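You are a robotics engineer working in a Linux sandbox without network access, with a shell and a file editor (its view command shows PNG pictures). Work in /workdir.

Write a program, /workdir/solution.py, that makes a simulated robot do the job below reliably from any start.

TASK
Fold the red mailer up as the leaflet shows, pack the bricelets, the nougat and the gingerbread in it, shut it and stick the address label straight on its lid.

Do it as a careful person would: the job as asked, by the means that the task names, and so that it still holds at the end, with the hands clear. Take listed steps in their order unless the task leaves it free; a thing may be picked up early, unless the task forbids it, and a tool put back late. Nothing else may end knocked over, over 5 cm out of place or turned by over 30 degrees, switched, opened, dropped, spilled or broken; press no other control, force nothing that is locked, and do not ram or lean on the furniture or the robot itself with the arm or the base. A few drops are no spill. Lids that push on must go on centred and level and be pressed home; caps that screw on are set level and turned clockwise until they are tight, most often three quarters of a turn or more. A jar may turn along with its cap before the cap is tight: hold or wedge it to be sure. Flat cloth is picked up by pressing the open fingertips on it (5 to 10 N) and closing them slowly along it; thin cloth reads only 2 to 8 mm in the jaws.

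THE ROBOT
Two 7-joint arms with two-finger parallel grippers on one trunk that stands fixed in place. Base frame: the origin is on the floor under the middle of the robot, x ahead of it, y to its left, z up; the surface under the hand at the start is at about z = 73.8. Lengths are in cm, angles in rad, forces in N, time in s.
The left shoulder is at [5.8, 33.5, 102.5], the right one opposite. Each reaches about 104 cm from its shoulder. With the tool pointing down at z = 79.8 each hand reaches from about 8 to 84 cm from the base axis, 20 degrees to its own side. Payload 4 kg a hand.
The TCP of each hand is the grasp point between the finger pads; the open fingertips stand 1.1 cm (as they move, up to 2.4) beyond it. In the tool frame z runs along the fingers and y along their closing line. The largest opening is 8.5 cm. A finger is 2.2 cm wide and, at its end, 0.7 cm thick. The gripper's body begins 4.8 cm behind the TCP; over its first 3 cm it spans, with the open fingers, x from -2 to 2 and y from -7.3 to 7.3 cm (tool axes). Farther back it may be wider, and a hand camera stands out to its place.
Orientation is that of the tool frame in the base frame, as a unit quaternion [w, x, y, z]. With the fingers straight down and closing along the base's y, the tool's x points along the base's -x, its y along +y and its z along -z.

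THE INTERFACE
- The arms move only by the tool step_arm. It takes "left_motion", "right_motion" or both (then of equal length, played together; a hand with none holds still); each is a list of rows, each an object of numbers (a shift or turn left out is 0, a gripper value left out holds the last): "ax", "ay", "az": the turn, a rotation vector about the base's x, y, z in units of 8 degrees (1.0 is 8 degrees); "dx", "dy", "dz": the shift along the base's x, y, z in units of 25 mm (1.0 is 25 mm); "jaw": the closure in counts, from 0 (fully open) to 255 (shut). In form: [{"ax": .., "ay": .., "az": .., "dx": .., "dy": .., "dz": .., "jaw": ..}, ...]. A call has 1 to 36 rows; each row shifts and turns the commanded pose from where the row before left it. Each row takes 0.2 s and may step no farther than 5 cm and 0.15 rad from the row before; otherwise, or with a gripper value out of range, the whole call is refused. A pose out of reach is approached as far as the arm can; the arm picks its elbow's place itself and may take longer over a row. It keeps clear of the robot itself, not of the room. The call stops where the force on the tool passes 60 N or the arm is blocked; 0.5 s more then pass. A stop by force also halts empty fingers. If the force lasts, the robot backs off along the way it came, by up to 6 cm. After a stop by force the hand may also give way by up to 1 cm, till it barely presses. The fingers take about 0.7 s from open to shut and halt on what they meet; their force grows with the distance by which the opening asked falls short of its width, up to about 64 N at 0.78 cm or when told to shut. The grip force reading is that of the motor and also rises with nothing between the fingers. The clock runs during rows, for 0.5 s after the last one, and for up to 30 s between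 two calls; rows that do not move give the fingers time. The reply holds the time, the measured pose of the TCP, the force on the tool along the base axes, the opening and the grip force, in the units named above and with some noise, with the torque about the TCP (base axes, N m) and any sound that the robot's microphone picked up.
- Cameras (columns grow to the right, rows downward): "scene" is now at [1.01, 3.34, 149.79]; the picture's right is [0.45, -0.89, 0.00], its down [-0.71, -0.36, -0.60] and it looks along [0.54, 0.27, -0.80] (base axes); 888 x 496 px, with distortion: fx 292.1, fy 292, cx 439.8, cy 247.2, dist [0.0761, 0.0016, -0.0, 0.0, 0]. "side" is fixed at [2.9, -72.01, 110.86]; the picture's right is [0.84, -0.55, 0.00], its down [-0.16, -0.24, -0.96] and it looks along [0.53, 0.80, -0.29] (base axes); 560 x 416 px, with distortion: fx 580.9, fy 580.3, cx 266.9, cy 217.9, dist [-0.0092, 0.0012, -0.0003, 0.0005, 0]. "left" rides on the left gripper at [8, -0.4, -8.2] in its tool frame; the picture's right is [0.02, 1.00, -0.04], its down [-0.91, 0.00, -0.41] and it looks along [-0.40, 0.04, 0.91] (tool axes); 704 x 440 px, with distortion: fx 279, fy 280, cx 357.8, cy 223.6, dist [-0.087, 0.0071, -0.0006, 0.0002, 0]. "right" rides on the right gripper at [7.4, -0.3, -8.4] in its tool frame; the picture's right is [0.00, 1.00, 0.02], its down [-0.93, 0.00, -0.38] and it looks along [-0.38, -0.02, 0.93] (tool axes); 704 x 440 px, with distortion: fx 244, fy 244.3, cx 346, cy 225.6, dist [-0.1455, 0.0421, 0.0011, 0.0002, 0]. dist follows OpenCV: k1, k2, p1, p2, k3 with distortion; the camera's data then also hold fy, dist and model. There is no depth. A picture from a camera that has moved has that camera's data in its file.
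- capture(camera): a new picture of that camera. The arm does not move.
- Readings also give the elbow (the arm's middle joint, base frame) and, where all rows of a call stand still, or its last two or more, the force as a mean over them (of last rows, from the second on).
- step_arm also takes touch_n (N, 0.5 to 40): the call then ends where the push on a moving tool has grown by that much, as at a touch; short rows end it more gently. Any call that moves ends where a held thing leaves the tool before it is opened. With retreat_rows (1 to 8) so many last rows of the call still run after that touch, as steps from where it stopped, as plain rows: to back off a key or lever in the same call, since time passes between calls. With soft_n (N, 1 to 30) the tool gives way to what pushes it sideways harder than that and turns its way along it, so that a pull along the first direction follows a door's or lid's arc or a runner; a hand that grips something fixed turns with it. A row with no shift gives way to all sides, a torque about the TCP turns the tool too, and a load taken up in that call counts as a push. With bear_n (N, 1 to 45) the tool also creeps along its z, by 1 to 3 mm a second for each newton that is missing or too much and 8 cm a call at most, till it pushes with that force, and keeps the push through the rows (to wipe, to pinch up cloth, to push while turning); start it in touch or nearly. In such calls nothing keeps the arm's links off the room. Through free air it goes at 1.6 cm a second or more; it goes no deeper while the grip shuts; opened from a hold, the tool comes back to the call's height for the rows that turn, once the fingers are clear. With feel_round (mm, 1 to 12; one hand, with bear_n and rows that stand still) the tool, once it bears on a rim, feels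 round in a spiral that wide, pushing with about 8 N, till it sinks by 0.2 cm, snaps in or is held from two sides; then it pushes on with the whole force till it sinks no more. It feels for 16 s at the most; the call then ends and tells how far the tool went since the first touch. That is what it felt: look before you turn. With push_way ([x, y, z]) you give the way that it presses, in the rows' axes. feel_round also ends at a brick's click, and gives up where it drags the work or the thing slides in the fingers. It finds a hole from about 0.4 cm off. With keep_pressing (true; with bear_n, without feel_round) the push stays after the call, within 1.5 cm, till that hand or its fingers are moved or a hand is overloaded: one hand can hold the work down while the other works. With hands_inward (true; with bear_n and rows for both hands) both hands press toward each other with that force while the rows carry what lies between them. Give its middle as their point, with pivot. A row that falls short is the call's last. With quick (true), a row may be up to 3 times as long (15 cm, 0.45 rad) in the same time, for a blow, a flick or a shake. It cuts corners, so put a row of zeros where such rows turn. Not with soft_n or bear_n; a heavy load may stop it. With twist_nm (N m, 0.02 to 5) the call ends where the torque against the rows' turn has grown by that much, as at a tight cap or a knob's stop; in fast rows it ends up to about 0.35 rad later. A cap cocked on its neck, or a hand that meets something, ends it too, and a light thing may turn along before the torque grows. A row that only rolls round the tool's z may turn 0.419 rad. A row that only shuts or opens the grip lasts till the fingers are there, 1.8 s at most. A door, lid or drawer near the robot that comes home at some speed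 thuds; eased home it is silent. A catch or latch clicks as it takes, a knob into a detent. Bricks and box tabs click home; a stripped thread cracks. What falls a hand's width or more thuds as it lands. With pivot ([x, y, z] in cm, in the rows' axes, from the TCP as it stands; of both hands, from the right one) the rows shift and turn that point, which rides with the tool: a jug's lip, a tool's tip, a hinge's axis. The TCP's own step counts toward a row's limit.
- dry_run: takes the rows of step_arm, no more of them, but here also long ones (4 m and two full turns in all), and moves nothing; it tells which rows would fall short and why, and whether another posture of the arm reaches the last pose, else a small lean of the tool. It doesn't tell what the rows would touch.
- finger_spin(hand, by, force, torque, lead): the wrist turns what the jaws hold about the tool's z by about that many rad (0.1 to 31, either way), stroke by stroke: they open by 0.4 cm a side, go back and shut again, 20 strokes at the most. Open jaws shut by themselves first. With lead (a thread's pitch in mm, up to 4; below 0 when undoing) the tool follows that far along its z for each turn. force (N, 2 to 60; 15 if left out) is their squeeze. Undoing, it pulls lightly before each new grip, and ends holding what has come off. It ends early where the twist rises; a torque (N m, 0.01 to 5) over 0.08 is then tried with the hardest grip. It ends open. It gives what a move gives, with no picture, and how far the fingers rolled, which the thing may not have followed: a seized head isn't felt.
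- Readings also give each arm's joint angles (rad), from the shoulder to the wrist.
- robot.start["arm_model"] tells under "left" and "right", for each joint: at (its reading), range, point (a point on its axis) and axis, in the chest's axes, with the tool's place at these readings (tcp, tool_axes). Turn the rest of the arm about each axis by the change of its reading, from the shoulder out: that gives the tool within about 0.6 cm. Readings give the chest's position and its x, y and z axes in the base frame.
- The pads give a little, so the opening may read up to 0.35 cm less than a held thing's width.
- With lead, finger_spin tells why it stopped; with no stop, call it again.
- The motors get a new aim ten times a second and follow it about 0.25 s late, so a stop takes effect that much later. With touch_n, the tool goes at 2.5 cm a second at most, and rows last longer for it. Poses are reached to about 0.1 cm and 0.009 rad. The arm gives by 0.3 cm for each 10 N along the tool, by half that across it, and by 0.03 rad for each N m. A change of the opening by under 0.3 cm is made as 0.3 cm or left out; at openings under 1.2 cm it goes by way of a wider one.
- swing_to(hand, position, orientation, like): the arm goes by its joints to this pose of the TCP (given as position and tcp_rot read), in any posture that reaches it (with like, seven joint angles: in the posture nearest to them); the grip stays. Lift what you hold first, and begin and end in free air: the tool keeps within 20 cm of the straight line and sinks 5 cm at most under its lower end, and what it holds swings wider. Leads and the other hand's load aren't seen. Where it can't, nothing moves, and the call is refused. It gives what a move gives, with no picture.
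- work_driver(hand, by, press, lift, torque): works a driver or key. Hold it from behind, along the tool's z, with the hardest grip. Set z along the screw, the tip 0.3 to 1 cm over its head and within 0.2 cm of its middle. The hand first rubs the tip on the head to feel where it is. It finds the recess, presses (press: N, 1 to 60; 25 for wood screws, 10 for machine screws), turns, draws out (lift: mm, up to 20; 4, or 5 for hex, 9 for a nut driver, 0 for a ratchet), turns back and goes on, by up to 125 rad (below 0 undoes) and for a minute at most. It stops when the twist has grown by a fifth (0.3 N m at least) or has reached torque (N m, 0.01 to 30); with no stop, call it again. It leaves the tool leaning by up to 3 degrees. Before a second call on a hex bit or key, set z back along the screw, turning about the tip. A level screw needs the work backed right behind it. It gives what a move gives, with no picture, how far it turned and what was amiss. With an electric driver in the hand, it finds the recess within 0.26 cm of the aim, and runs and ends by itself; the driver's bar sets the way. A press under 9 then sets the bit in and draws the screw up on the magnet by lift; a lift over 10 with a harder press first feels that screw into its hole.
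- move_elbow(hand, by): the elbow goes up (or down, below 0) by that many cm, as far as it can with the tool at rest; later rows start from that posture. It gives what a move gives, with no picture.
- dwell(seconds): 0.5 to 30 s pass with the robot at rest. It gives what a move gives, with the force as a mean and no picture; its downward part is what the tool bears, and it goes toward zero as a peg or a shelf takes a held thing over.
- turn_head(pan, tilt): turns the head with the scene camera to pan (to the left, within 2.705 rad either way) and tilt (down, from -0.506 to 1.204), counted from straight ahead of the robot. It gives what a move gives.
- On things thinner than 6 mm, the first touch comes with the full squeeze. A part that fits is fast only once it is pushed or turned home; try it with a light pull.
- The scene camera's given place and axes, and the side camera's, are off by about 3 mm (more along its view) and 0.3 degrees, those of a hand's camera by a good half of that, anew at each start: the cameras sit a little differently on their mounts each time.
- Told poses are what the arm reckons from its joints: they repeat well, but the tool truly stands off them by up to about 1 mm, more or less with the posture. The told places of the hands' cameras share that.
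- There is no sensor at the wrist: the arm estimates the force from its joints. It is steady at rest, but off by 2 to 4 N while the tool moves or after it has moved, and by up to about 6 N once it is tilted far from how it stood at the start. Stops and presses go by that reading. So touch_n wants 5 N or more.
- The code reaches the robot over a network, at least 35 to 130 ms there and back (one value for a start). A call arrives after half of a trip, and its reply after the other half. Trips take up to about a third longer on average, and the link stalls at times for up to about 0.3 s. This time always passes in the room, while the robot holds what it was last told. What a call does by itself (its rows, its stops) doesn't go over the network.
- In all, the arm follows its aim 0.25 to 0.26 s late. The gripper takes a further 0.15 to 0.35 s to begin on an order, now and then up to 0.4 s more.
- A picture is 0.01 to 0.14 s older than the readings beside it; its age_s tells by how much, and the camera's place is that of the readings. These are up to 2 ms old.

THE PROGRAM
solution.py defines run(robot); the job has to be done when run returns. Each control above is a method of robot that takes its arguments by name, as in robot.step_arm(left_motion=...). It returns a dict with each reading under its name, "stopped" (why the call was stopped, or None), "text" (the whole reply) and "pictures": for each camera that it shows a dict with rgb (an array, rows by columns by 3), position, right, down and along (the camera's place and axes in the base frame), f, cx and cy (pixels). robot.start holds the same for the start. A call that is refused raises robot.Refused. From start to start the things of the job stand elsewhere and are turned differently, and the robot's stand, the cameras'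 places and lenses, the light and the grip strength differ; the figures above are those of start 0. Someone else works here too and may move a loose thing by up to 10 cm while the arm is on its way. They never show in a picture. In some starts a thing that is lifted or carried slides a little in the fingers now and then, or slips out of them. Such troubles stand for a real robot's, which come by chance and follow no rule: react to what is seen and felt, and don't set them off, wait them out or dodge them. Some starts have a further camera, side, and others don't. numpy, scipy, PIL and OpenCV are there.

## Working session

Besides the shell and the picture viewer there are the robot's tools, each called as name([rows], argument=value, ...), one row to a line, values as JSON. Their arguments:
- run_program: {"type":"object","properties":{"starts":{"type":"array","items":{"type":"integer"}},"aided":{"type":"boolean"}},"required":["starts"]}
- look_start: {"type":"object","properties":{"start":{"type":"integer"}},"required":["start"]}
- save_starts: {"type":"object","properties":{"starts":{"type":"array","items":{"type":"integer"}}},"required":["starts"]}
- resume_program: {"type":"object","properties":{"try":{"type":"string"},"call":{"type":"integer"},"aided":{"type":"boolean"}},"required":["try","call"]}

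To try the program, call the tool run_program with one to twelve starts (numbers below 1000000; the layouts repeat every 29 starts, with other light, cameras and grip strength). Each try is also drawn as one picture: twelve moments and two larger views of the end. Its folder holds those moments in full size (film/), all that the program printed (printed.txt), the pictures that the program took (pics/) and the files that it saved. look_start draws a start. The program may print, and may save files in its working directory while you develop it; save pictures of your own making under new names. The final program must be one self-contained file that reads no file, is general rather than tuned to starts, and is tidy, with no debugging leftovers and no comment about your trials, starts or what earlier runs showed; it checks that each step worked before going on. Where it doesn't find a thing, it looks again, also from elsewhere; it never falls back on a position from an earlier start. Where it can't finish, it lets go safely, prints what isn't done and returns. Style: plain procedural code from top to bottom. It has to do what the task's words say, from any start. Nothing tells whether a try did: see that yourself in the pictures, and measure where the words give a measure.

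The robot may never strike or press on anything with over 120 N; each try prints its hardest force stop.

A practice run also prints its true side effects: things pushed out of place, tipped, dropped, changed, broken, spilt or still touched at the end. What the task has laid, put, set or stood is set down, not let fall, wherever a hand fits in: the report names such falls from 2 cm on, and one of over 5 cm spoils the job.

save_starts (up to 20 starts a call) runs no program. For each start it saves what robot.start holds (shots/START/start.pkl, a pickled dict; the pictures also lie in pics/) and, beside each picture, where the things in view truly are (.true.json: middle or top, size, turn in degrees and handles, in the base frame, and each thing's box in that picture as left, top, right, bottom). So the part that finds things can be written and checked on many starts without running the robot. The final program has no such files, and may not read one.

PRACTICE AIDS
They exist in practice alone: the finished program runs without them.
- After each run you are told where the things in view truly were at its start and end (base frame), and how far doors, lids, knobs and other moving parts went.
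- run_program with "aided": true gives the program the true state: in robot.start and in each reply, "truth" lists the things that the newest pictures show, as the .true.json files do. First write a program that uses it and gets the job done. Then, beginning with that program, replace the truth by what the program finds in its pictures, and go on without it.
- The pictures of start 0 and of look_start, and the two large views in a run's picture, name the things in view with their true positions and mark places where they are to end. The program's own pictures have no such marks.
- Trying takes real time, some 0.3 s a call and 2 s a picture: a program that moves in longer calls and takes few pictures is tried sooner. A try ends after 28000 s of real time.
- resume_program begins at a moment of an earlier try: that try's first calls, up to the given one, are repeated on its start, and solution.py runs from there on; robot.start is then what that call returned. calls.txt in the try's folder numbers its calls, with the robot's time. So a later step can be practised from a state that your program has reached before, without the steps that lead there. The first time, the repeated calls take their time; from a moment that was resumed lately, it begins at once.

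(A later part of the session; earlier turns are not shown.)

run_program(starts=[0,1,3,4,10,11], aided=true)

```text
start 0: the program ran to its end; ended at 703 s after 359 calls; force stops 0; side effects: none; picture: runs/043_start0/film.png
truly, at the start (base frame, cm): red mailer middle [41.3, 10.6, 73.9], turned -86.0 degrees; bricelets middle [34.7, -22.1, 74.6], turned -73.0 degrees; red mailer inside top [41.7, 10.7, 74.0], turned -86.0 degrees; nougat middle [46.8, -25.9, 74.6], turned 56.0 degrees; gingerbread middle [57.8, -21.2, 74.6], turned 56.0 degrees; address label middle [48.0, 40.5, 81.3], turned -64.0 degrees; red mailer left back ear middle [49.8, 22.9, 73.9], turned to 0.0 degrees (shut 90.0, open 0.0); red mailer left outer wall middle [40.4, 23.6, 73.9], turned to -0.0 degrees (shut 90.0, open 0.0); red mailer left wall top middle [40.2, 27.4, 73.9], turned to 0.0 degrees (shut 90.0, open 0.0); red mailer left lid wing middle [59.4, 23.1, 73.9], turned to 0.0 degrees (shut 90.0, open 0.0); red mailer left inner wall middle [40.0, 31.1, 73.9], turned to 0.0 degrees (shut 90.0, open 0.0); label feeder middle [51.4, 42.2, 77.5], turned -64.0 degrees; red mailer back wall middle [50.7, 11.2, 73.9], turned to -0.0 degrees (shut 90.0, open 0.0); red mailer right inner wall middle [42.6, -9.9, 73.9], turned to 0.0 degrees (shut 90.0, open 0.0); red mailer lid middle [60.0, 11.8, 73.9], turned to 0.0 degrees (shut 90.0, open 0.0); red mailer right wall top middle [42.4, -6.1, 73.9], turned to 0.0 degrees (shut 90.0, open 0.0)
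truly, at the end (base frame, cm): red mailer middle [51.9, 4.4, 73.9], turned -96.0 degrees; bricelets middle [52.1, 4.4, 74.8], turned 84.0 degrees; red mailer inside top [52.3, 4.4, 74.0], turned -96.0 degrees; nougat middle [52.0, 4.5, 76.5], turned 84.0 degrees; gingerbread middle [51.9, 4.4, 78.1], turned 84.0 degrees; address label middle [51.7, 1.5, 81.0], turned -99.0 degrees; red mailer left wall top middle [52.9, 13.5, 81.1], turned to 80.9 degrees (shut 90.0, open 0.0); red mailer left front ear middle [49.3, 13.8, 77.6], turned to 89.6 degrees (shut 90.0, open 0.0); red mailer left lid wing middle [52.8, 12.6, 78.2], turned to 96.2 degrees (shut 90.0, open 0.0); red mailer left outer wall middle [52.9, 13.7, 77.5], turned to 89.7 degrees (shut 90.0, open 0.0); red mailer left inner wall middle [52.9, 13.2, 77.6], turned to 98.5 degrees (shut 90.0, open 0.0); red mailer left back ear middle [56.1, 13.1, 77.3], turned to 89.5 degrees (shut 90.0, open 0.0); red mailer lid middle [51.9, 4.4, 80.9], turned to 91.1 degrees (shut 90.0, open 0.0); red mailer right wall top middle [51.0, -4.7, 81.1], turned to 81.5 degrees (shut 90.0, open 0.0); red mailer front wall middle [45.7, 5.1, 77.4], turned to 83.5 degrees (shut 90.0, open 0.0); red mailer tuck flap middle [46.3, 5.0, 77.4], turned to 88.4 degrees (shut 90.0, open 0.0)
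truly, parts that move: red mailer left back ear turns from 90 (shut) to 0 (open) degrees: 0 at the start, -26.6 to 147.3 on the way, 89.5 at the end; red mailer left outer wall turns from 90 (shut) to 0 (open) degrees: -0 at the start, -0.6 to 90.3 on the way, 89.7 at the end; red mailer left wall top turns from 90 (shut) to 0 (open) degrees: 0 at the start, -0.2 to 99.8 on the way, 80.9 at the end; red mailer left lid wing turns from 90 (shut) to 0 (open) degrees: 0 at the start, 0 to 168.4 on the way, 96.2 at the end; red mailer left inner wall turns from 90 (shut) to 0 (open) degrees: 0 at the start, -0.1 to 102.8 on the way, 98.5 at the end; red mailer back wall turns from 90 (shut) to 0 (open) degrees: -0 at the start, -0 to 153.1 on the way, 90.9 at the end; red mailer right inner wall turns from 90 (shut) to 0 (open) degrees: 0 at the start, 0 to 106.8 on the way, 97.9 at the end; red mailer lid turns from 90 (shut) to 0 (open) degrees: 0 at the start, -12.3 to 91.2 on the way, 91.1 at the end
The mailer is folded, packed, shut and labelled.

start 1: the program ran to its end; ended at 812 s after 427 calls; force stops 0; side effects: gp ginger broken; gp ginger was dropped, not set down; gingerbread was let fall 7 cm into its place; picture: runs/043_start1/film.png
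truly, at the start (base frame, cm): red mailer middle [50.9, 1.7, 74.2], turned -77.0 degrees; bricelets middle [46.6, -37.8, 75.0], turned 49.0 degrees; red mailer inside top [51.3, 1.8, 74.3], turned -77.0 degrees; nougat middle [56.7, -30.3, 74.9], turned 131.0 degrees; gingerbread middle [70.6, -25.8, 74.9], turned 1.0 degrees; address label middle [56.0, 34.0, 81.6], turned -114.0 degrees; red mailer left outer wall middle [47.9, 14.3, 74.2], turned to -0.0 degrees (shut 90.0, open 0.0); red mailer left back ear middle [57.2, 15.2, 74.2], turned to 0.0 degrees (shut 90.0, open 0.0); red mailer left wall top middle [47.0, 18.0, 74.2], turned to 0.0 degrees (shut 90.0, open 0.0); red mailer left inner wall middle [46.2, 21.7, 74.2], turned to 0.0 degrees (shut 90.0, open 0.0); label feeder middle [59.4, 32.5, 77.9], turned -114.0 degrees; red mailer back wall middle [60.1, 3.9, 74.2], turned to -0.0 degrees (shut 90.0, open 0.0); red mailer left front ear middle [39.1, 11.0, 74.2], turned to -0.0 degrees (shut 90.0, open 0.0); red mailer left lid wing middle [66.7, 17.0, 74.2], turned to 0.0 degrees (shut 90.0, open 0.0); red mailer front wall middle [41.7, -0.5, 74.2], turned to 0.0 degrees (shut 90.0, open 0.0); red mailer lid middle [69.2, 6.0, 74.2], turned to 0.0 degrees (shut 90.0, open 0.0)
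truly, at the end (base frame, cm): red mailer middle [49.8, 13.9, 74.2], turned -117.0 degrees; bricelets middle [50.1, 13.7, 75.2], turned 63.0 degrees; red mailer inside top [50.2, 13.8, 74.3], turned -117.0 degrees; nougat middle [49.7, 13.9, 76.8], turned -117.0 degrees; gingerbread middle [53.6, -5.8, 74.9], turned 89.0 degrees; address label middle [48.9, 12.1, 81.3], turned -119.0 degrees; red mailer left wall top middle [53.9, 22.1, 81.4], turned to 83.9 degrees (shut 90.0, open 0.0); red mailer left front ear middle [50.7, 23.7, 77.9], turned to 89.6 degrees (shut 90.0, open 0.0); red mailer left lid wing middle [53.5, 21.2, 78.5], turned to 97.9 degrees (shut 90.0, open 0.0); red mailer left outer wall middle [54.0, 22.3, 77.8], turned to 89.7 degrees (shut 90.0, open 0.0); red mailer left inner wall middle [53.8, 21.8, 77.9], turned to 95.5 degrees (shut 90.0, open 0.0); label feeder middle [59.4, 32.5, 77.9], turned -114.0 degrees; red mailer left back ear middle [56.7, 20.7, 77.6], turned to 89.5 degrees (shut 90.0, open 0.0); red mailer lid middle [49.8, 13.9, 81.2], turned to 91.0 degrees (shut 90.0, open 0.0); red mailer right wall top middle [45.7, 5.8, 81.4], turned to 82.5 degrees (shut 90.0, open 0.0); red mailer front wall middle [44.2, 16.7, 77.8], turned to 83.7 degrees (shut 90.0, open 0.0)
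truly, parts that move: red mailer left outer wall turns from 90 (shut) to 0 (open) degrees: -0 at the start, -0.5 to 90.3 on the way, 89.7 at the end; red mailer left back ear turns from 90 (shut) to 0 (open) degrees: 0 at the start, -29.8 to 149.9 on the way, 89.5 at the end; red mailer left wall top turns from 90 (shut) to 0 (open) degrees: 0 at the start, -0.2 to 103.5 on the way, 83.9 at the end; red mailer left inner wall turns from 90 (shut) to 0 (open) degrees: 0 at the start, -0.5 to 103.3 on the way, 95.5 at the end; red mailer back wall turns from 90 (shut) to 0 (open) degrees: -0 at the start, -1.1 to 154.9 on the way, 91 at the end; red mailer left front ear turns from 90 (shut) to 0 (open) degrees: -0 at the start, -0 to 143.4 on the way, 89.6 at the end; red mailer left lid wing turns from 90 (shut) to 0 (open) degrees: 0 at the start, 0 to 170.5 on the way, 97.9 at the end; red mailer front wall turns from 90 (shut) to 0 (open) degrees: 0 at the start, -36.4 to 128 on the way, 83.7 at the end
The mailer is folded, packed, shut and labelled.

start 3: the program ran to its end; ended at 295 s after 154 calls; force stops 0; side effects: none; picture: runs/043_start3/film.png
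truly, at the start (base frame, cm): red mailer middle [43.4, 5.6, 73.9], turned -76.0 degrees; bricelets middle [36.8, -24.5, 74.7], turned 85.0 degrees; red mailer inside top [43.8, 5.7, 74.0], turned -76.0 degrees; nougat middle [53.7, -27.1, 74.6], turned -121.0 degrees; gingerbread middle [62.3, -18.1, 74.7], turned -58.0 degrees; address label middle [49.5, 44.2, 81.4], turned -80.0 degrees; red mailer left outer wall middle [40.2, 18.2, 73.9], turned to -0.0 degrees (shut 90.0, open 0.0); red mailer left back ear middle [49.5, 19.2, 73.9], turned to 0.0 degrees (shut 90.0, open 0.0); red mailer left wall top middle [39.3, 21.9, 73.9], turned to 0.0 degrees (shut 90.0, open 0.0); red mailer right inner wall middle [48.4, -14.3, 73.9], turned to 0.0 degrees (shut 90.0, open 0.0); red mailer back wall middle [52.6, 7.9, 73.9], turned to -0.0 degrees (shut 90.0, open 0.0); red mailer left inner wall middle [38.3, 25.5, 73.9], turned to 0.0 degrees (shut 90.0, open 0.0); red mailer left front ear middle [31.5, 14.7, 73.9], turned to -0.0 degrees (shut 90.0, open 0.0); red mailer right wall top middle [47.5, -10.7, 73.9], turned to 0.0 degrees (shut 90.0, open 0.0); red mailer front wall middle [34.3, 3.3, 73.9], turned to 0.0 degrees (shut 90.0, open 0.0); red mailer left lid wing middle [58.9, 21.1, 73.9], turned to 0.0 degrees (shut 90.0, open 0.0)
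truly, at the end (base frame, cm): red mailer middle [53.0, 5.3, 73.9], turned -88.0 degrees; bricelets middle [40.4, -30.2, 74.7], turned 85.0 degrees; red mailer inside top [53.4, 5.3, 74.0], turned -88.0 degrees; nougat middle [53.7, -27.1, 74.6], turned -121.0 degrees; gingerbread middle [67.7, -18.0, 74.7], turned -58.0 degrees; address label middle [49.5, 44.2, 81.4], turned -80.0 degrees; red mailer tuck flap middle [60.5, 5.5, 95.9], turned to -0.0 degrees (shut 90.0, open 0.0); red mailer right lid wing middle [60.2, -5.8, 86.9], turned to 0.5 degrees (shut 90.0, open 0.0); red mailer lid middle [59.9, 5.5, 86.9], turned to 0.8 degrees (shut 90.0, open 0.0); red mailer left lid wing middle [59.5, 16.7, 86.9], turned to 1.4 degrees (shut 90.0, open 0.0); red mailer front wall middle [46.8, 5.1, 77.5], turned to 83.5 degrees (shut 90.0, open 0.0); red mailer right front ear middle [47.2, -6.6, 77.4], turned to 0.9 degrees (shut 90.0, open 0.0); red mailer left wall top middle [52.8, 14.4, 81.2], turned to 83.6 degrees (shut 90.0, open 0.0); red mailer left front ear middle [49.1, 14.3, 77.7], turned to 89.5 degrees (shut 90.0, open 0.0); red mailer back wall middle [59.2, 5.4, 77.5], turned to 85.3 degrees (shut 90.0, open 0.0); red mailer left outer wall middle [52.8, 14.6, 77.6], turned to 89.6 degrees (shut 90.0, open 0.0)
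truly, parts that move: red mailer left outer wall turns from 90 (shut) to 0 (open) degrees: -0 at the start, -0.5 to 90.3 on the way, 89.6 at the end; red mailer left back ear turns from 90 (shut) to 0 (open) degrees: 0 at the start, -22.7 to 152 on the way, 89.5 at the end; red mailer left wall top turns from 90 (shut) to 0 (open) degrees: 0 at the start, -0.2 to 102.9 on the way, 83.6 at the end; red mailer right inner wall turns from 90 (shut) to 0 (open) degrees: 0 at the start, 0 to 0 on the way, -0 at the end; red mailer back wall turns from 90 (shut) to 0 (open) degrees: -0 at the start, -0 to 152.4 on the way, 85.3 at the end; red mailer left inner wall turns from 90 (shut) to 0 (open) degrees: 0 at the start, -0.2 to 102.3 on the way, 95.8 at the end; red mailer left front ear turns from 90 (shut) to 0 (open) degrees: -0 at the start, -0 to 143.3 on the way, 89.5 at the end; red mailer right wall top turns from 90 (shut) to 0 (open) degrees: 0 at the start, -0.2 to 5.4 on the way, 1.1 at the end
Stopped: the side wall's tabs did not lock. Not done: build the first side, build the second side, pack the bricelets, pack the nougat, pack the gingerbread, fold the wings, fold the tuck, shut the lid, take the label, stick the label on.

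start 4: the program ran to its end; ended at 526 s after 292 calls; force stops 0; side effects: none; picture: runs/043_start4/film.png
truly, at the start (base frame, cm): red mailer middle [41.5, -4.6, 74.7], turned -120.0 degrees; bricelets middle [30.1, -39.3, 75.5], turned 134.0 degrees; red mailer inside top [41.8, -4.8, 74.8], turned -120.0 degrees; nougat middle [39.8, -35.6, 75.4], turned -85.0 degrees; gingerbread middle [51.1, -35.3, 75.4], turned -29.0 degrees; address label middle [52.1, 29.3, 82.1], turned -81.0 degrees; red mailer front wall middle [33.3, 0.1, 74.7], turned to 0.0 degrees (shut 90.0, open 0.0); red mailer left front ear middle [39.2, 10.2, 74.7], turned to -0.0 degrees (shut 90.0, open 0.0); red mailer right lid wing middle [52.2, -23.8, 74.7], turned to 0.0 degrees (shut 90.0, open 0.0); red mailer left outer wall middle [47.9, 6.6, 74.7], turned to -0.0 degrees (shut 90.0, open 0.0); red mailer right front ear middle [27.6, -10.1, 74.7], turned to -0.0 degrees (shut 90.0, open 0.0); red mailer back wall middle [49.7, -9.3, 74.7], turned to -0.0 degrees (shut 90.0, open 0.0); red mailer left wall top middle [49.8, 9.9, 74.7], turned to 0.0 degrees (shut 90.0, open 0.0); red mailer right outer wall middle [35.0, -15.9, 74.7], turned to -0.0 degrees (shut 90.0, open 0.0); red mailer left back ear middle [55.3, 0.9, 74.7], turned to 0.0 degrees (shut 90.0, open 0.0); red mailer left inner wall middle [51.7, 13.2, 74.7], turned to 0.0 degrees (shut 90.0, open 0.0)
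truly, at the end (base frame, cm): red mailer middle [52.2, -7.2, 74.7], turned -89.0 degrees; bricelets middle [52.0, -7.1, 75.7], turned -89.0 degrees; red mailer inside top [52.6, -7.2, 74.8], turned -89.0 degrees; nougat middle [47.1, -38.5, 76.2], turned -89.0 degrees; gingerbread middle [54.7, -40.8, 75.4], turned -29.0 degrees; address label middle [52.1, 29.3, 82.1], turned -81.0 degrees; red mailer right lid wing middle [58.1, -18.4, 87.7], turned to 1.3 degrees (shut 90.0, open 0.0); red mailer right wall top middle [52.3, -16.3, 82.0], turned to 83.4 degrees (shut 90.0, open 0.0); red mailer right front ear middle [49.1, -16.4, 78.1], turned to 89.5 degrees (shut 90.0, open 0.0); red mailer right outer wall middle [52.3, -16.6, 78.3], turned to 89.7 degrees (shut 90.0, open 0.0); red mailer right inner wall middle [52.3, -16.0, 78.4], turned to 96.0 degrees (shut 90.0, open 0.0); red mailer right back ear middle [55.6, -16.3, 78.2], turned to 89.5 degrees (shut 90.0, open 0.0); label feeder middle [55.8, 29.8, 78.4], turned -81.0 degrees; red mailer tuck flap middle [57.9, -7.1, 96.7], turned to 0.0 degrees (shut 90.0, open 0.0); red mailer lid middle [58.0, -7.1, 87.7], turned to 1.2 degrees (shut 90.0, open 0.0); red mailer left lid wing middle [57.8, 4.1, 87.7], turned to 1.5 degrees (shut 90.0, open 0.0)
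truly, parts that move: red mailer front wall turns from 90 (shut) to 0 (open) degrees: 0 at the start, -38.2 to 129.4 on the way, 90.3 at the end; red mailer left front ear turns from 90 (shut) to 0 (open) degrees: -0 at the start, -0 to 145.7 on the way, 89.5 at the end; red mailer right lid wing turns from 90 (shut) to 0 (open) degrees: 0 at the start, 0 to 1.6 on the way, 1.3 at the end; red mailer left outer wall turns from 90 (shut) to 0 (open) degrees: -0 at the start, -4.1 to 90.1 on the way, 89.7 at the end; red mailer right front ear turns from 90 (shut) to 0 (open) degrees: -0 at the start, -0 to 148.1 on the way, 89.5 at the end; red mailer back wall turns from 90 (shut) to 0 (open) degrees: -0 at the start, -0 to 156.5 on the way, 89.4 at the end; red mailer left wall top turns from 90 (shut) to 0 (open) degrees: 0 at the start, -0.1 to 102.6 on the way, 81.7 at the end; red mailer right outer wall turns from 90 (shut) to 0 (open) degrees: -0 at the start, -0.5 to 90.3 on the way, 89.7 at the end
Stopped: the nougat could not be picked up. Not done: pack the nougat, pack the gingerbread, fold the wings, fold the tuck, shut the lid, take the label, stick the label on.

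start 10: the program ran to its end; ended at 258 s after 131 calls; force stops 0; side effects: none; picture: runs/043_start10/film.png
truly, at the start (base frame, cm): red mailer middle [56.7, 8.4, 74.5], turned -131.0 degrees; bricelets middle [54.4, -37.7, 75.2], turned 90.0 degrees; red mailer inside top [57.0, 8.1, 74.6], turned -131.0 degrees; nougat middle [63.3, -31.8, 75.2], turned -96.0 degrees; gingerbread middle [76.5, -34.7, 75.2], turned 111.0 degrees; address label middle [57.1, 36.8, 81.9], turned -88.0 degrees; red mailer front wall middle [49.5, 14.5, 74.5], turned to 0.0 degrees (shut 90.0, open 0.0); red mailer left front ear middle [57.3, 23.3, 74.5], turned to -0.0 degrees (shut 90.0, open 0.0); red mailer left outer wall middle [65.1, 18.2, 74.5], turned to -0.0 degrees (shut 90.0, open 0.0); red mailer right front ear middle [42.0, 5.6, 74.5], turned to -0.0 degrees (shut 90.0, open 0.0); red mailer left wall top middle [67.6, 21.1, 74.5], turned to 0.0 degrees (shut 90.0, open 0.0); red mailer right outer wall middle [48.2, -1.4, 74.5], turned to -0.0 degrees (shut 90.0, open 0.0); red mailer back wall middle [63.8, 2.2, 74.5], turned to -0.0 degrees (shut 90.0, open 0.0); label feeder middle [60.9, 36.9, 78.1], turned -88.0 degrees; red mailer left inner wall middle [70.1, 23.9, 74.5], turned to 0.0 degrees (shut 90.0, open 0.0); red mailer left back ear middle [71.3, 11.1, 74.5], turned to 0.0 degrees (shut 90.0, open 0.0)
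truly, at the end (base frame, cm): red mailer middle [55.6, 0.5, 74.5], turned -87.0 degrees; bricelets middle [54.4, -37.7, 75.2], turned 90.0 degrees; red mailer inside top [56.0, 0.5, 74.6], turned -87.0 degrees; nougat middle [63.3, -31.8, 75.2], turned -96.0 degrees; gingerbread middle [76.5, -34.7, 75.2], turned 111.0 degrees; address label middle [57.1, 36.8, 81.9], turned -88.0 degrees; red mailer left lid wing middle [63.4, 12.2, 87.2], turned to 1.4 degrees (shut 90.0, open 0.0); red mailer left inner wall middle [54.7, 17.9, 82.3], turned to 1.2 degrees (shut 90.0, open 0.0); red mailer tuck flap middle [65.9, 1.1, 96.0], turned to -0.0 degrees (shut 90.0, open 0.0); red mailer left wall top middle [54.8, 15.2, 79.6], turned to 1.1 degrees (shut 90.0, open 0.0); red mailer left front ear middle [49.9, 9.8, 78.7], turned to 78.8 degrees (shut 90.0, open 0.0); red mailer lid middle [64.1, 1.0, 87.2], turned to 0.3 degrees (shut 90.0, open 0.0); red mailer left back ear middle [59.1, 10.0, 78.4], turned to 84.6 degrees (shut 90.0, open 0.0); red mailer right lid wing middle [64.7, -10.3, 87.2], turned to 0.2 degrees (shut 90.0, open 0.0); red mailer left outer wall middle [55.0, 12.4, 77.0], turned to 43.4 degrees (shut 90.0, open 0.0); red mailer front wall middle [48.1, 0.1, 77.7], turned to 62.3 degrees (shut 90.0, open 0.0)
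truly, parts that move: red mailer front wall turns from 90 (shut) to 0 (open) degrees: 0 at the start, -37.1 to 126.3 on the way, 62.3 at the end; red mailer left front ear turns from 90 (shut) to 0 (open) degrees: -0 at the start, -0 to 140.9 on the way, 78.8 at the end; red mailer left outer wall turns from 90 (shut) to 0 (open) degrees: -0 at the start, -0 to 90.1 on the way, 43.4 at the end; red mailer right front ear turns from 90 (shut) to 0 (open) degrees: -0 at the start, -0 to 0.9 on the way, 0.9 at the end; red mailer left wall top turns from 90 (shut) to 0 (open) degrees: 0 at the start, -0.2 to 11.2 on the way, 1.1 at the end; red mailer right outer wall turns from 90 (shut) to 0 (open) degrees: -0 at the start, -4.1 to 1.9 on the way, 0.3 at the end; red mailer back wall turns from 90 (shut) to 0 (open) degrees: -0 at the start, -0.9 to 150.6 on the way, 78.3 at the end; red mailer left inner wall turns from 90 (shut) to 0 (open) degrees: 0 at the start, -0.1 to 10.7 on the way, 1.2 at the end
Stopped: the mailer is not seen as it should be. Not done: build the first side, build the second side, pack the bricelets, pack the nougat, pack the gingerbread, fold the wings, fold the tuck, shut the lid, take the label, stick the label on.

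start 11: the program ran to its end; ended at 391 s after 198 calls; force stops 0; side effects: none; picture: runs/043_start11/film.png
truly, at the start (base frame, cm): red mailer middle [40.8, 0.8, 73.3], turned -42.0 degrees; bricelets middle [37.3, -37.5, 74.1], turned -167.0 degrees; red mailer inside top [41.1, 1.1, 73.4], turned -42.0 degrees; nougat middle [47.5, -32.9, 74.0], turned -87.0 degrees; gingerbread middle [58.5, -29.9, 74.0], turned 169.0 degrees; address label middle [38.3, 37.5, 80.7], turned -69.0 degrees; red mailer back wall middle [47.2, 7.8, 73.3], turned to -0.0 degrees (shut 90.0, open 0.0); red mailer lid middle [53.5, 14.7, 73.3], turned to 0.0 degrees (shut 90.0, open 0.0); red mailer right lid wing middle [61.8, 7.2, 73.3], turned to 0.0 degrees (shut 90.0, open 0.0); red mailer right back ear middle [55.8, -0.2, 73.3], turned to 0.0 degrees (shut 90.0, open 0.0); red mailer tuck flap middle [59.6, 21.4, 73.3], turned to -0.0 degrees (shut 90.0, open 0.0); red mailer right outer wall middle [50.4, -7.9, 73.3], turned to -0.0 degrees (shut 90.0, open 0.0); red mailer left lid wing middle [45.2, 22.3, 73.3], turned to 0.0 degrees (shut 90.0, open 0.0); red mailer left back ear middle [38.4, 15.6, 73.3], turned to 0.0 degrees (shut 90.0, open 0.0); red mailer right wall top middle [53.3, -10.5, 73.3], turned to 0.0 degrees (shut 90.0, open 0.0); red mailer right inner wall middle [56.0, -13.0, 73.3], turned to 0.0 degrees (shut 90.0, open 0.0)
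truly, at the end (base frame, cm): red mailer middle [52.4, 0.6, 73.3], turned -91.0 degrees; bricelets middle [37.3, -37.5, 74.1], turned -167.0 degrees; red mailer inside top [52.8, 0.6, 73.4], turned -91.0 degrees; nougat middle [50.9, -42.3, 74.0], turned -86.0 degrees; gingerbread middle [58.5, -29.9, 74.0], turned 169.0 degrees; address label middle [38.3, 37.5, 80.7], turned -69.0 degrees; red mailer tuck flap middle [58.6, 0.5, 95.3], turned to -0.0 degrees (shut 90.0, open 0.0); red mailer right lid wing middle [58.2, -10.8, 86.3], turned to 1.3 degrees (shut 90.0, open 0.0); red mailer right wall top middle [52.2, -8.5, 80.5], turned to 83.2 degrees (shut 90.0, open 0.0); red mailer lid middle [58.5, 0.5, 86.2], turned to 0.7 degrees (shut 90.0, open 0.0); red mailer left lid wing middle [58.7, 11.7, 86.3], turned to 1.4 degrees (shut 90.0, open 0.0); red mailer right front ear middle [49.0, -8.4, 76.8], turned to 89.5 degrees (shut 90.0, open 0.0); red mailer right inner wall middle [52.2, -8.2, 77.0], turned to 96.2 degrees (shut 90.0, open 0.0); red mailer front wall middle [46.5, 0.8, 76.9], turned to 89.8 degrees (shut 90.0, open 0.0); red mailer right outer wall middle [52.2, -8.7, 76.9], turned to 89.7 degrees (shut 90.0, open 0.0); red mailer left wall top middle [52.6, 9.7, 80.5], turned to 84.4 degrees (shut 90.0, open 0.0)
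truly, parts that move: red mailer back wall turns from 90 (shut) to 0 (open) degrees: -0 at the start, -0 to 157.4 on the way, 88.5 at the end; red mailer lid turns from 90 (shut) to 0 (open) degrees: 0 at the start, -0.1 to 8.6 on the way, 0.7 at the end; red mailer right lid wing turns from 90 (shut) to 0 (open) degrees: 0 at the start, 0 to 1.4 on the way, 1.3 at the end; red mailer right back ear turns from 90 (shut) to 0 (open) degrees: 0 at the start, -46.7 to 155 on the way, 89.5 at the end; red mailer tuck flap turns from 90 (shut) to 0 (open) degrees: -0 at the start, -0 to 0.2 on the way, -0 at the end; red mailer right outer wall turns from 90 (shut) to 0 (open) degrees: -0 at the start, -0.5 to 90.3 on the way, 89.7 at the end; red mailer left lid wing turns from 90 (shut) to 0 (open) degrees: 0 at the start, 0 to 1.5 on the way, 1.4 at the end; red mailer left back ear turns from 90 (shut) to 0 (open) degrees: 0 at the start, -46.7 to 151.2 on the way, 89.5 at the end
Stopped: the side wall's tabs did not lock. Not done: build the second side, pack the bricelets, pack the nougat, pack the gingerbread, fold the wings, fold the tuck, shut the lid, take the label, stick the label on.
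```

View /workdir/runs/043_start0/film.png

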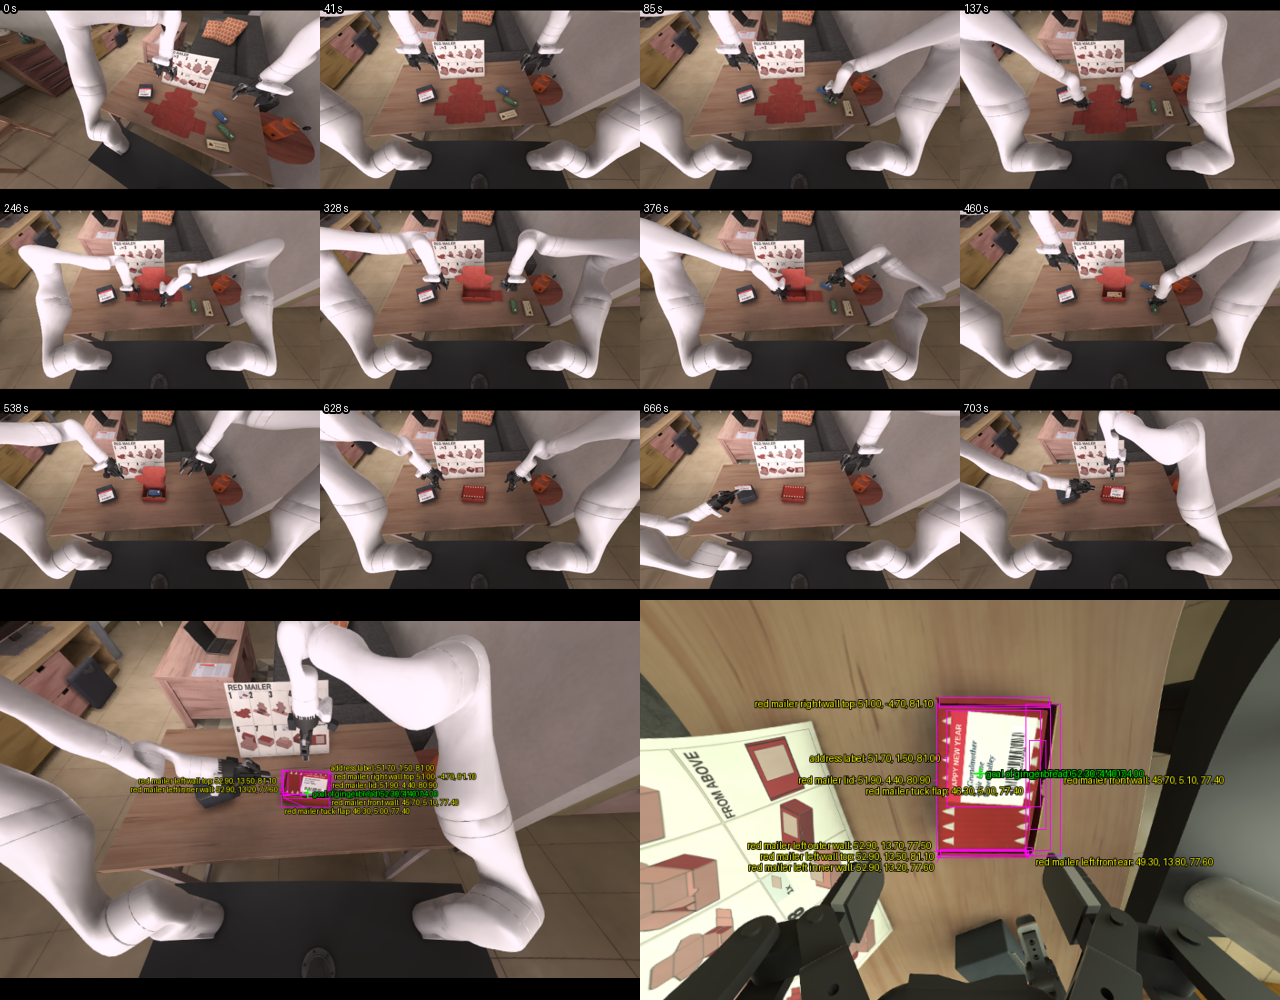

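```bash
cd /workdir && W=170 dev/lg 043 0 12
```

```text
STEP 12 shut_lid () call 310 t 595.8  
#311 tuck_in:1244 L(-24.0 12.1 12.0) g8.51/0.2 F(-1 0 1) R(1.7 12.9 24.8) g8.28/0.0 F(0 2 1) | (0.0 0.1 0.1) 1 lbe=90 liw=98 llw=96 low=90 lwt=81 rlw=98 tf=53
#312 tuck_in:1246 R(1.7 -1.0 13.9) g8.32/0.4 F(0 0 1) | (0.0 0.1 0.1) 1 bw=91 fw=84 llw=96 lid=47 rfe=90 riw=98 rlw=98 row=90 rwt=82 tf=72
#313 tuck_in:1247 L(0.0 10.4 5.0) g8.51/0.0 F(-1 -1 2) | (0.0 0.1 0.1) 1 bw=91 fw=84 lbe=90 llw=96 lid=46 rbe=90 riw=98 rlw=98 rwt=82 tf=73
#314 tuck_in:1248 L(0.0 7.1 5.1) g8.51/0.1 F(-1 4 0) | (0.0 0.1 0.1) 1 bw=91 lbe=90 liw=98 llw=96 lwt=81 lid=46 rbe=90 rlw=98 rwt=82 tf=73
#315 tuck_in:1249 R(1.8 -2.2 12.1) g4.36/1.5 F(1 -2 4) | (-0.1 0.1 0.1) 1 bw=91 fw=84 lbe=90 liw=98 llw=96 lid=52 rbe=90 rlw=98 rwt=82 tf=113
#316 tuck_in:1250 R(1.8 -3.3 9.8) g4.39/1.4 F(1 -2 0) | (-0.1 0.0 0.1) 1 bw=91 fw=84 lbe=90 lid=64 rbe=90 rfe=90 riw=98 rlw=98 rwt=82 tf=110
#317 tuck_in:1251 R(1.8 -3.6 9.9) g4.36/1.1 F(2 -2 2) | (-0.1 0.0 0.1) 1 bw=91 fw=84 lbe=90 lid=66 rbe=90 rfe=90 riw=98 rlw=98 rwt=82 tf=102
#318 tuck_in:1252 L(-17.9 11.0 18.0) g8.51/0.0 F(-1 0 0) | (-0.1 0.0 0.1) 1 fw=84 llw=96 lid=66 rbe=90 rfe=90 riw=98 rlw=98 row=90 rwt=82 tf=101
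#319 tuck_in:1253 R(1.8 -5.8 10.4) g8.51/1.1 F(0 2 2) | (-0.1 -0.7 0.1) -2 fw=84 llw=96 lid=66 rbe=90 rfe=90 riw=98 rlw=97 row=90 rwt=82 tf=101
#320 tuck_in:1254 R(1.8 -6.2 7.5) g8.51/1.4 F(1 1 6) | (-0.1 -0.7 0.1) -2 bw=91 fw=84 lid=91 rbe=90 rfe=90 riw=98 rlw=97 row=90 rwt=82 tf=89
#321 tuck_in:1255 R(4.9 -6.2 16.3) g8.48/0.0 F(1 2 -1) | (-0.1 -0.7 0.1) -2 bw=91 fw=84 lid=91 rbe=90 rfe=90 riw=98 rlw=97 row=90 rwt=82 tf=89
#322 shut_lid:1261 L(-24.0 1.1 12.0) g8.51/0.0 F(0 2 1) R(24.1 1.0 12.1) g8.48/0.1 F(2 -1 1) | (-0.1 -0.7 0.1) -2 lbe=90 lfe=90 liw=98 llw=96 low=90 lwt=81 rbe=90 row=90 
=box x=52.13 y=4.06 yaw=-94.8 front=84.1 back=91.2 lid=87.7 tuck=82.2 fit=0.98 | (0.1 -0.0 0.1) 0 lbe=90 lfe=90 liw=98 llw=96 low=90 lwt=81 rbe=90 row=90 rwt=82
STEP 13 take_label () call 325 t 627.6  
#326 go_home:622 L(-25.7 -4.1 30.3) g8.51/0.0 F(-1 0 -1) R(33.7 0.9 30.3) g8.48/0.0 F(0 0 0) | (0.1 -0.0 0.1) 0 lbe=90 lfe=90 liw=98 llw=96 low=90 lwt=81 lid=91 row=90 rw
#327 go_home:622 L(-25.7 -4.3 30.9) g8.51/0.0 F(1 1 -1) R(34.1 0.7 30.8) g8.48/0.0 F(-1 0 0) | (0.1 -0.0 0.1) 0 lbe=90 lfe=90 liw=98 llw=96 low=90 lwt=81 lid=91 row=90 rw
#328 swing_home:226 L(-25.7 -4.4 30.8) g8.51/0.1 F(1 0 0) | (0.1 -0.0 0.1) 0 lbe=90 lfe=90 liw=98 llw=96 low=90 lwt=81 lid=91 row=90 rwt=82
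#329 swing_home:226 R(34.1 0.7 30.8) g8.48/0.1 F(-1 0 0) | (0.1 -0.0 0.1) 0 lbe=90 lfe=90 liw=98 llw=96 low=90 lwt=81 lid=91 row=90 rwt=82
=label x=47.30 y=40.17 z=81.26 yaw=-64.2 length=10.0 width=7.48 fit=1.00 | err (0.1 0.0 -0.0) -0.2 [10.0, 9.1, 0.0] t0
#331 take_label:1288 L(-0.0 3.0 9.0) g8.51/0.1 F(0 0 2) | (36.2 4.8 -7.4) -5 lbe=90 lfe=90 liw=98 llw=96 low=90 lwt=81 lid=91 row=90 rwt=82
=label x=47.35 y=40.21 z=81.26 yaw=-64.4 length=10.0 width=7.45 fit=1.00 | err (0.1 0.1 -0.0) -0.4 [10.0, 9.1, 0.0] t0
#333 take_label:1292 L(-8.0 -6.0 12.1) g2.00/0.0 F(0 0 1) | (36.2 4.8 -7.4) -5 lfe=90 low=90 lwt=81 rbe=90 rfe=90 riw=98 rlw=97 row=90 rwt=82
#334 take_label:1298 L(-8.5 -5.1 8.0) g2.00/0.2 F(0 3 0) | (34.7 -11.4 -7.4) -31 lfe=90 low=90 lwt=81 rbe=90 rfe=90 riw=98 rlw=97 row=90 rwt=82
#335 take_label:1300 L(-7.5 -4.8 0.0) g2.00/0.1 F(0 3 0) | (34.7 -11.4 -7.4) -31 lfe=90 liw=98 llw=96 low=90 lwt=81 riw=98 rlw=97 row=90 rwt=82
#336 take_label:1301 L(-2.7 -3.0 -0.0) g2.00/0.2 F(-1 2 1) | (34.7 -11.4 -7.4) -31 lbe=90 lfe=90 liw=98 llw=96 low=90 lwt=81 riw=98 row=90 rwt=82
#337 take_label:1302 L(-2.8 -3.1 0.1) g0.04/55.7 F(0 2 3) | (34.7 -11.4 -7.4) -31 lbe=90 lfe=90 liw=98 llw=96 low=90 lwt=81 riw=98 row=90 rwt=82
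#338 take_label:1303 L(-1.3 -1.1 9.0) g0.13/54.8 F(0 3 0) | (34.7 -11.4 -7.4) -31 lbe=90 lfe=90 liw=98 llw=96 low=90 lwt=81 riw=98 row=90 rwt=82
STEP 14 lay_label () call 338 t 666.0  
=box x=52.10 y=4.02 yaw=-94.9 fit=1.00 | (0.0 0.0 0.1) 0 lbe=90 lfe=90 liw=98 llw=96 low=90 lwt=81 riw=98 row=90 rwt=82
#340 lay_label:1321 L(-0.0 -3.4 16.3) g0.13/54.7 F(-3 1 0) R(12.5 2.9 20.4) g8.48/0.0 F(2 1 2) | (0.0 0.0 0.1) 0 bw=91 fw=84 lfe=90 liw=98 llw=96 low=90 lwt=81 lid=91 rwt
#341 lay_label:1321 L(1.1 -3.2 16.2) g0.16/56.3 F(-4 2 -1) R(12.0 3.0 20.0) g8.48/0.0 F(-1 0 1) | (0.0 0.0 0.1) 0 fw=84 lfe=90 liw=98 llw=96 low=90 lwt=81 lid=91 rlw=97 r
#342 lay_label:1322 L(-0.6 -3.8 9.1) g0.00/53.9 F(-1 1 2) | (-0.2 -0.1 0.1) 0 bw=91 fw=84 lbe=90 lfe=90 liw=98 llw=96 low=90 lwt=81 lid=91 tf=89
=label x=50.78 y=1.29 z=81.29 yaw=-98.9 length=9.9 width=7.55 fit=0.78 | err (-0.2 0.3 -0.9) -0.9 [10.0, 9.1, 0.0] t2
#345 lay_label:1324 R(3.5 0.5 10.0) g3.47/0.0 F(1 0 3) | (-0.2 -0.1 0.1) 0 fw=84 lfe=90 liw=98 llw=96 lwt=81 lid=91 riw=98 rlw=97 rwt=82 tf=89
#346 lay_label:1325 R(3.5 0.6 7.3) g3.47/0.3 F(2 -1 6) | (-0.2 -0.0 0.1) 0 bw=91 fw=84 lwt=81 lid=90 rbe=90 riw=98 rlw=97 row=90 rwt=82 tf=89
#347 lay_label:1326 L(-0.6 -3.8 9.0) g0.00/54.3 F(-3 2 0) R(3.4 0.6 7.3) g3.47/0.1 F(1 -1 5) | (-0.3 -0.0 0.1) -1 bw=91 fw=84 lwt=81 lid=90 rbe=90 riw=98 rlw=97 row=90 rw
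#348 lay_label:1327 L(-0.5 -3.8 9.6) g1.48/0.1 F(0 3 0) | (-0.4 -0.2 0.1) -1 bw=91 fw=84 lwt=81 lid=90 rbe=90 riw=98 rlw=97 row=90 rwt=82 tf=89
#349 lay_label:1328 L(-4.3 -5.2 9.6) g1.48/0.1 F(-1 3 2) | (-0.4 -0.2 0.1) -1 bw=91 lfe=90 llw=96 lwt=81 lid=91 rbe=90 riw=98 rlw=97 row=90 rwt=82
#350 lay_label:1329 L(-13.1 -4.1 14.6) g1.48/0.1 F(-2 1 1) | (-0.4 -0.2 0.1) -1 bw=91 fw=84 lid=91 rbe=90 rfe=90 riw=98 rlw=97 row=90 rwt=82 tf=88
#351 lay_label:1331 R(1.0 0.0 9.4) g5.47/0.0 F(2 1 1) | (-0.4 -0.2 0.1) -1 bw=91 fw=84 lwt=81 lid=91 rbe=90 riw=98 rlw=97 row=90 rwt=82 tf=88
#352 lay_label:1332 R(1.0 0.1 7.3) g5.47/1.1 F(1 -1 6) | (-0.4 -0.2 0.1) -1 bw=91 fw=84 lid=91 rbe=90 rfe=90 riw=98 rlw=97 row=90 rwt=82 tf=88
#353 lay_label:1331 R(-1.7 0.0 9.5) g5.47/0.0 F(1 -1 0) | (-0.4 -0.2 0.1) -1 bw=91 fw=84 lbe=90 liw=98 llw=96 low=90 lwt=81 lid=91 rwt=82 tf=88
#354 lay_label:1332 R(-1.9 0.1 7.2) g5.53/1.4 F(3 1 7) | (-0.4 -0.2 0.1) -1 bw=91 fw=84 lbe=90 lfe=90 liw=98 llw=96 low=90 lwt=81 lid=91 tf=88
#355 lay_label:1331 R(5.9 -0.1 9.3) g5.47/0.0 F(0 0 0) | (-0.4 -0.2 0.1) -1 bw=91 lwt=81 lid=91 rbe=90 rfe=90 riw=98 rlw=97 row=90 rwt=82 tf=88
#356 lay_label:1332 R(6.1 0.1 7.2) g5.53/0.9 F(2 -1 6) | (-0.4 -0.2 0.1) -1 bw=91 fw=84 lid=91 rbe=90 rfe=90 riw=98 rlw=97 row=90 rwt=82 tf=88
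#357 lay_label:1333 R(0.0 3.0 22.1) g8.51/0.0 F(1 1 0) | (-0.4 -0.2 0.1) -1 fw=84 lbe=90 lfe=90 liw=98 llw=96 low=90 lwt=81 lid=91 rwt=82 tf=88
=label x=50.66 y=1.62 z=81.28 yaw=-99.1 length=9.9 width=7.45 fit=0.91 | err (-0.2 -0.0 0.3) -0.1 [10.0, 9.1, 0.0] t2
```

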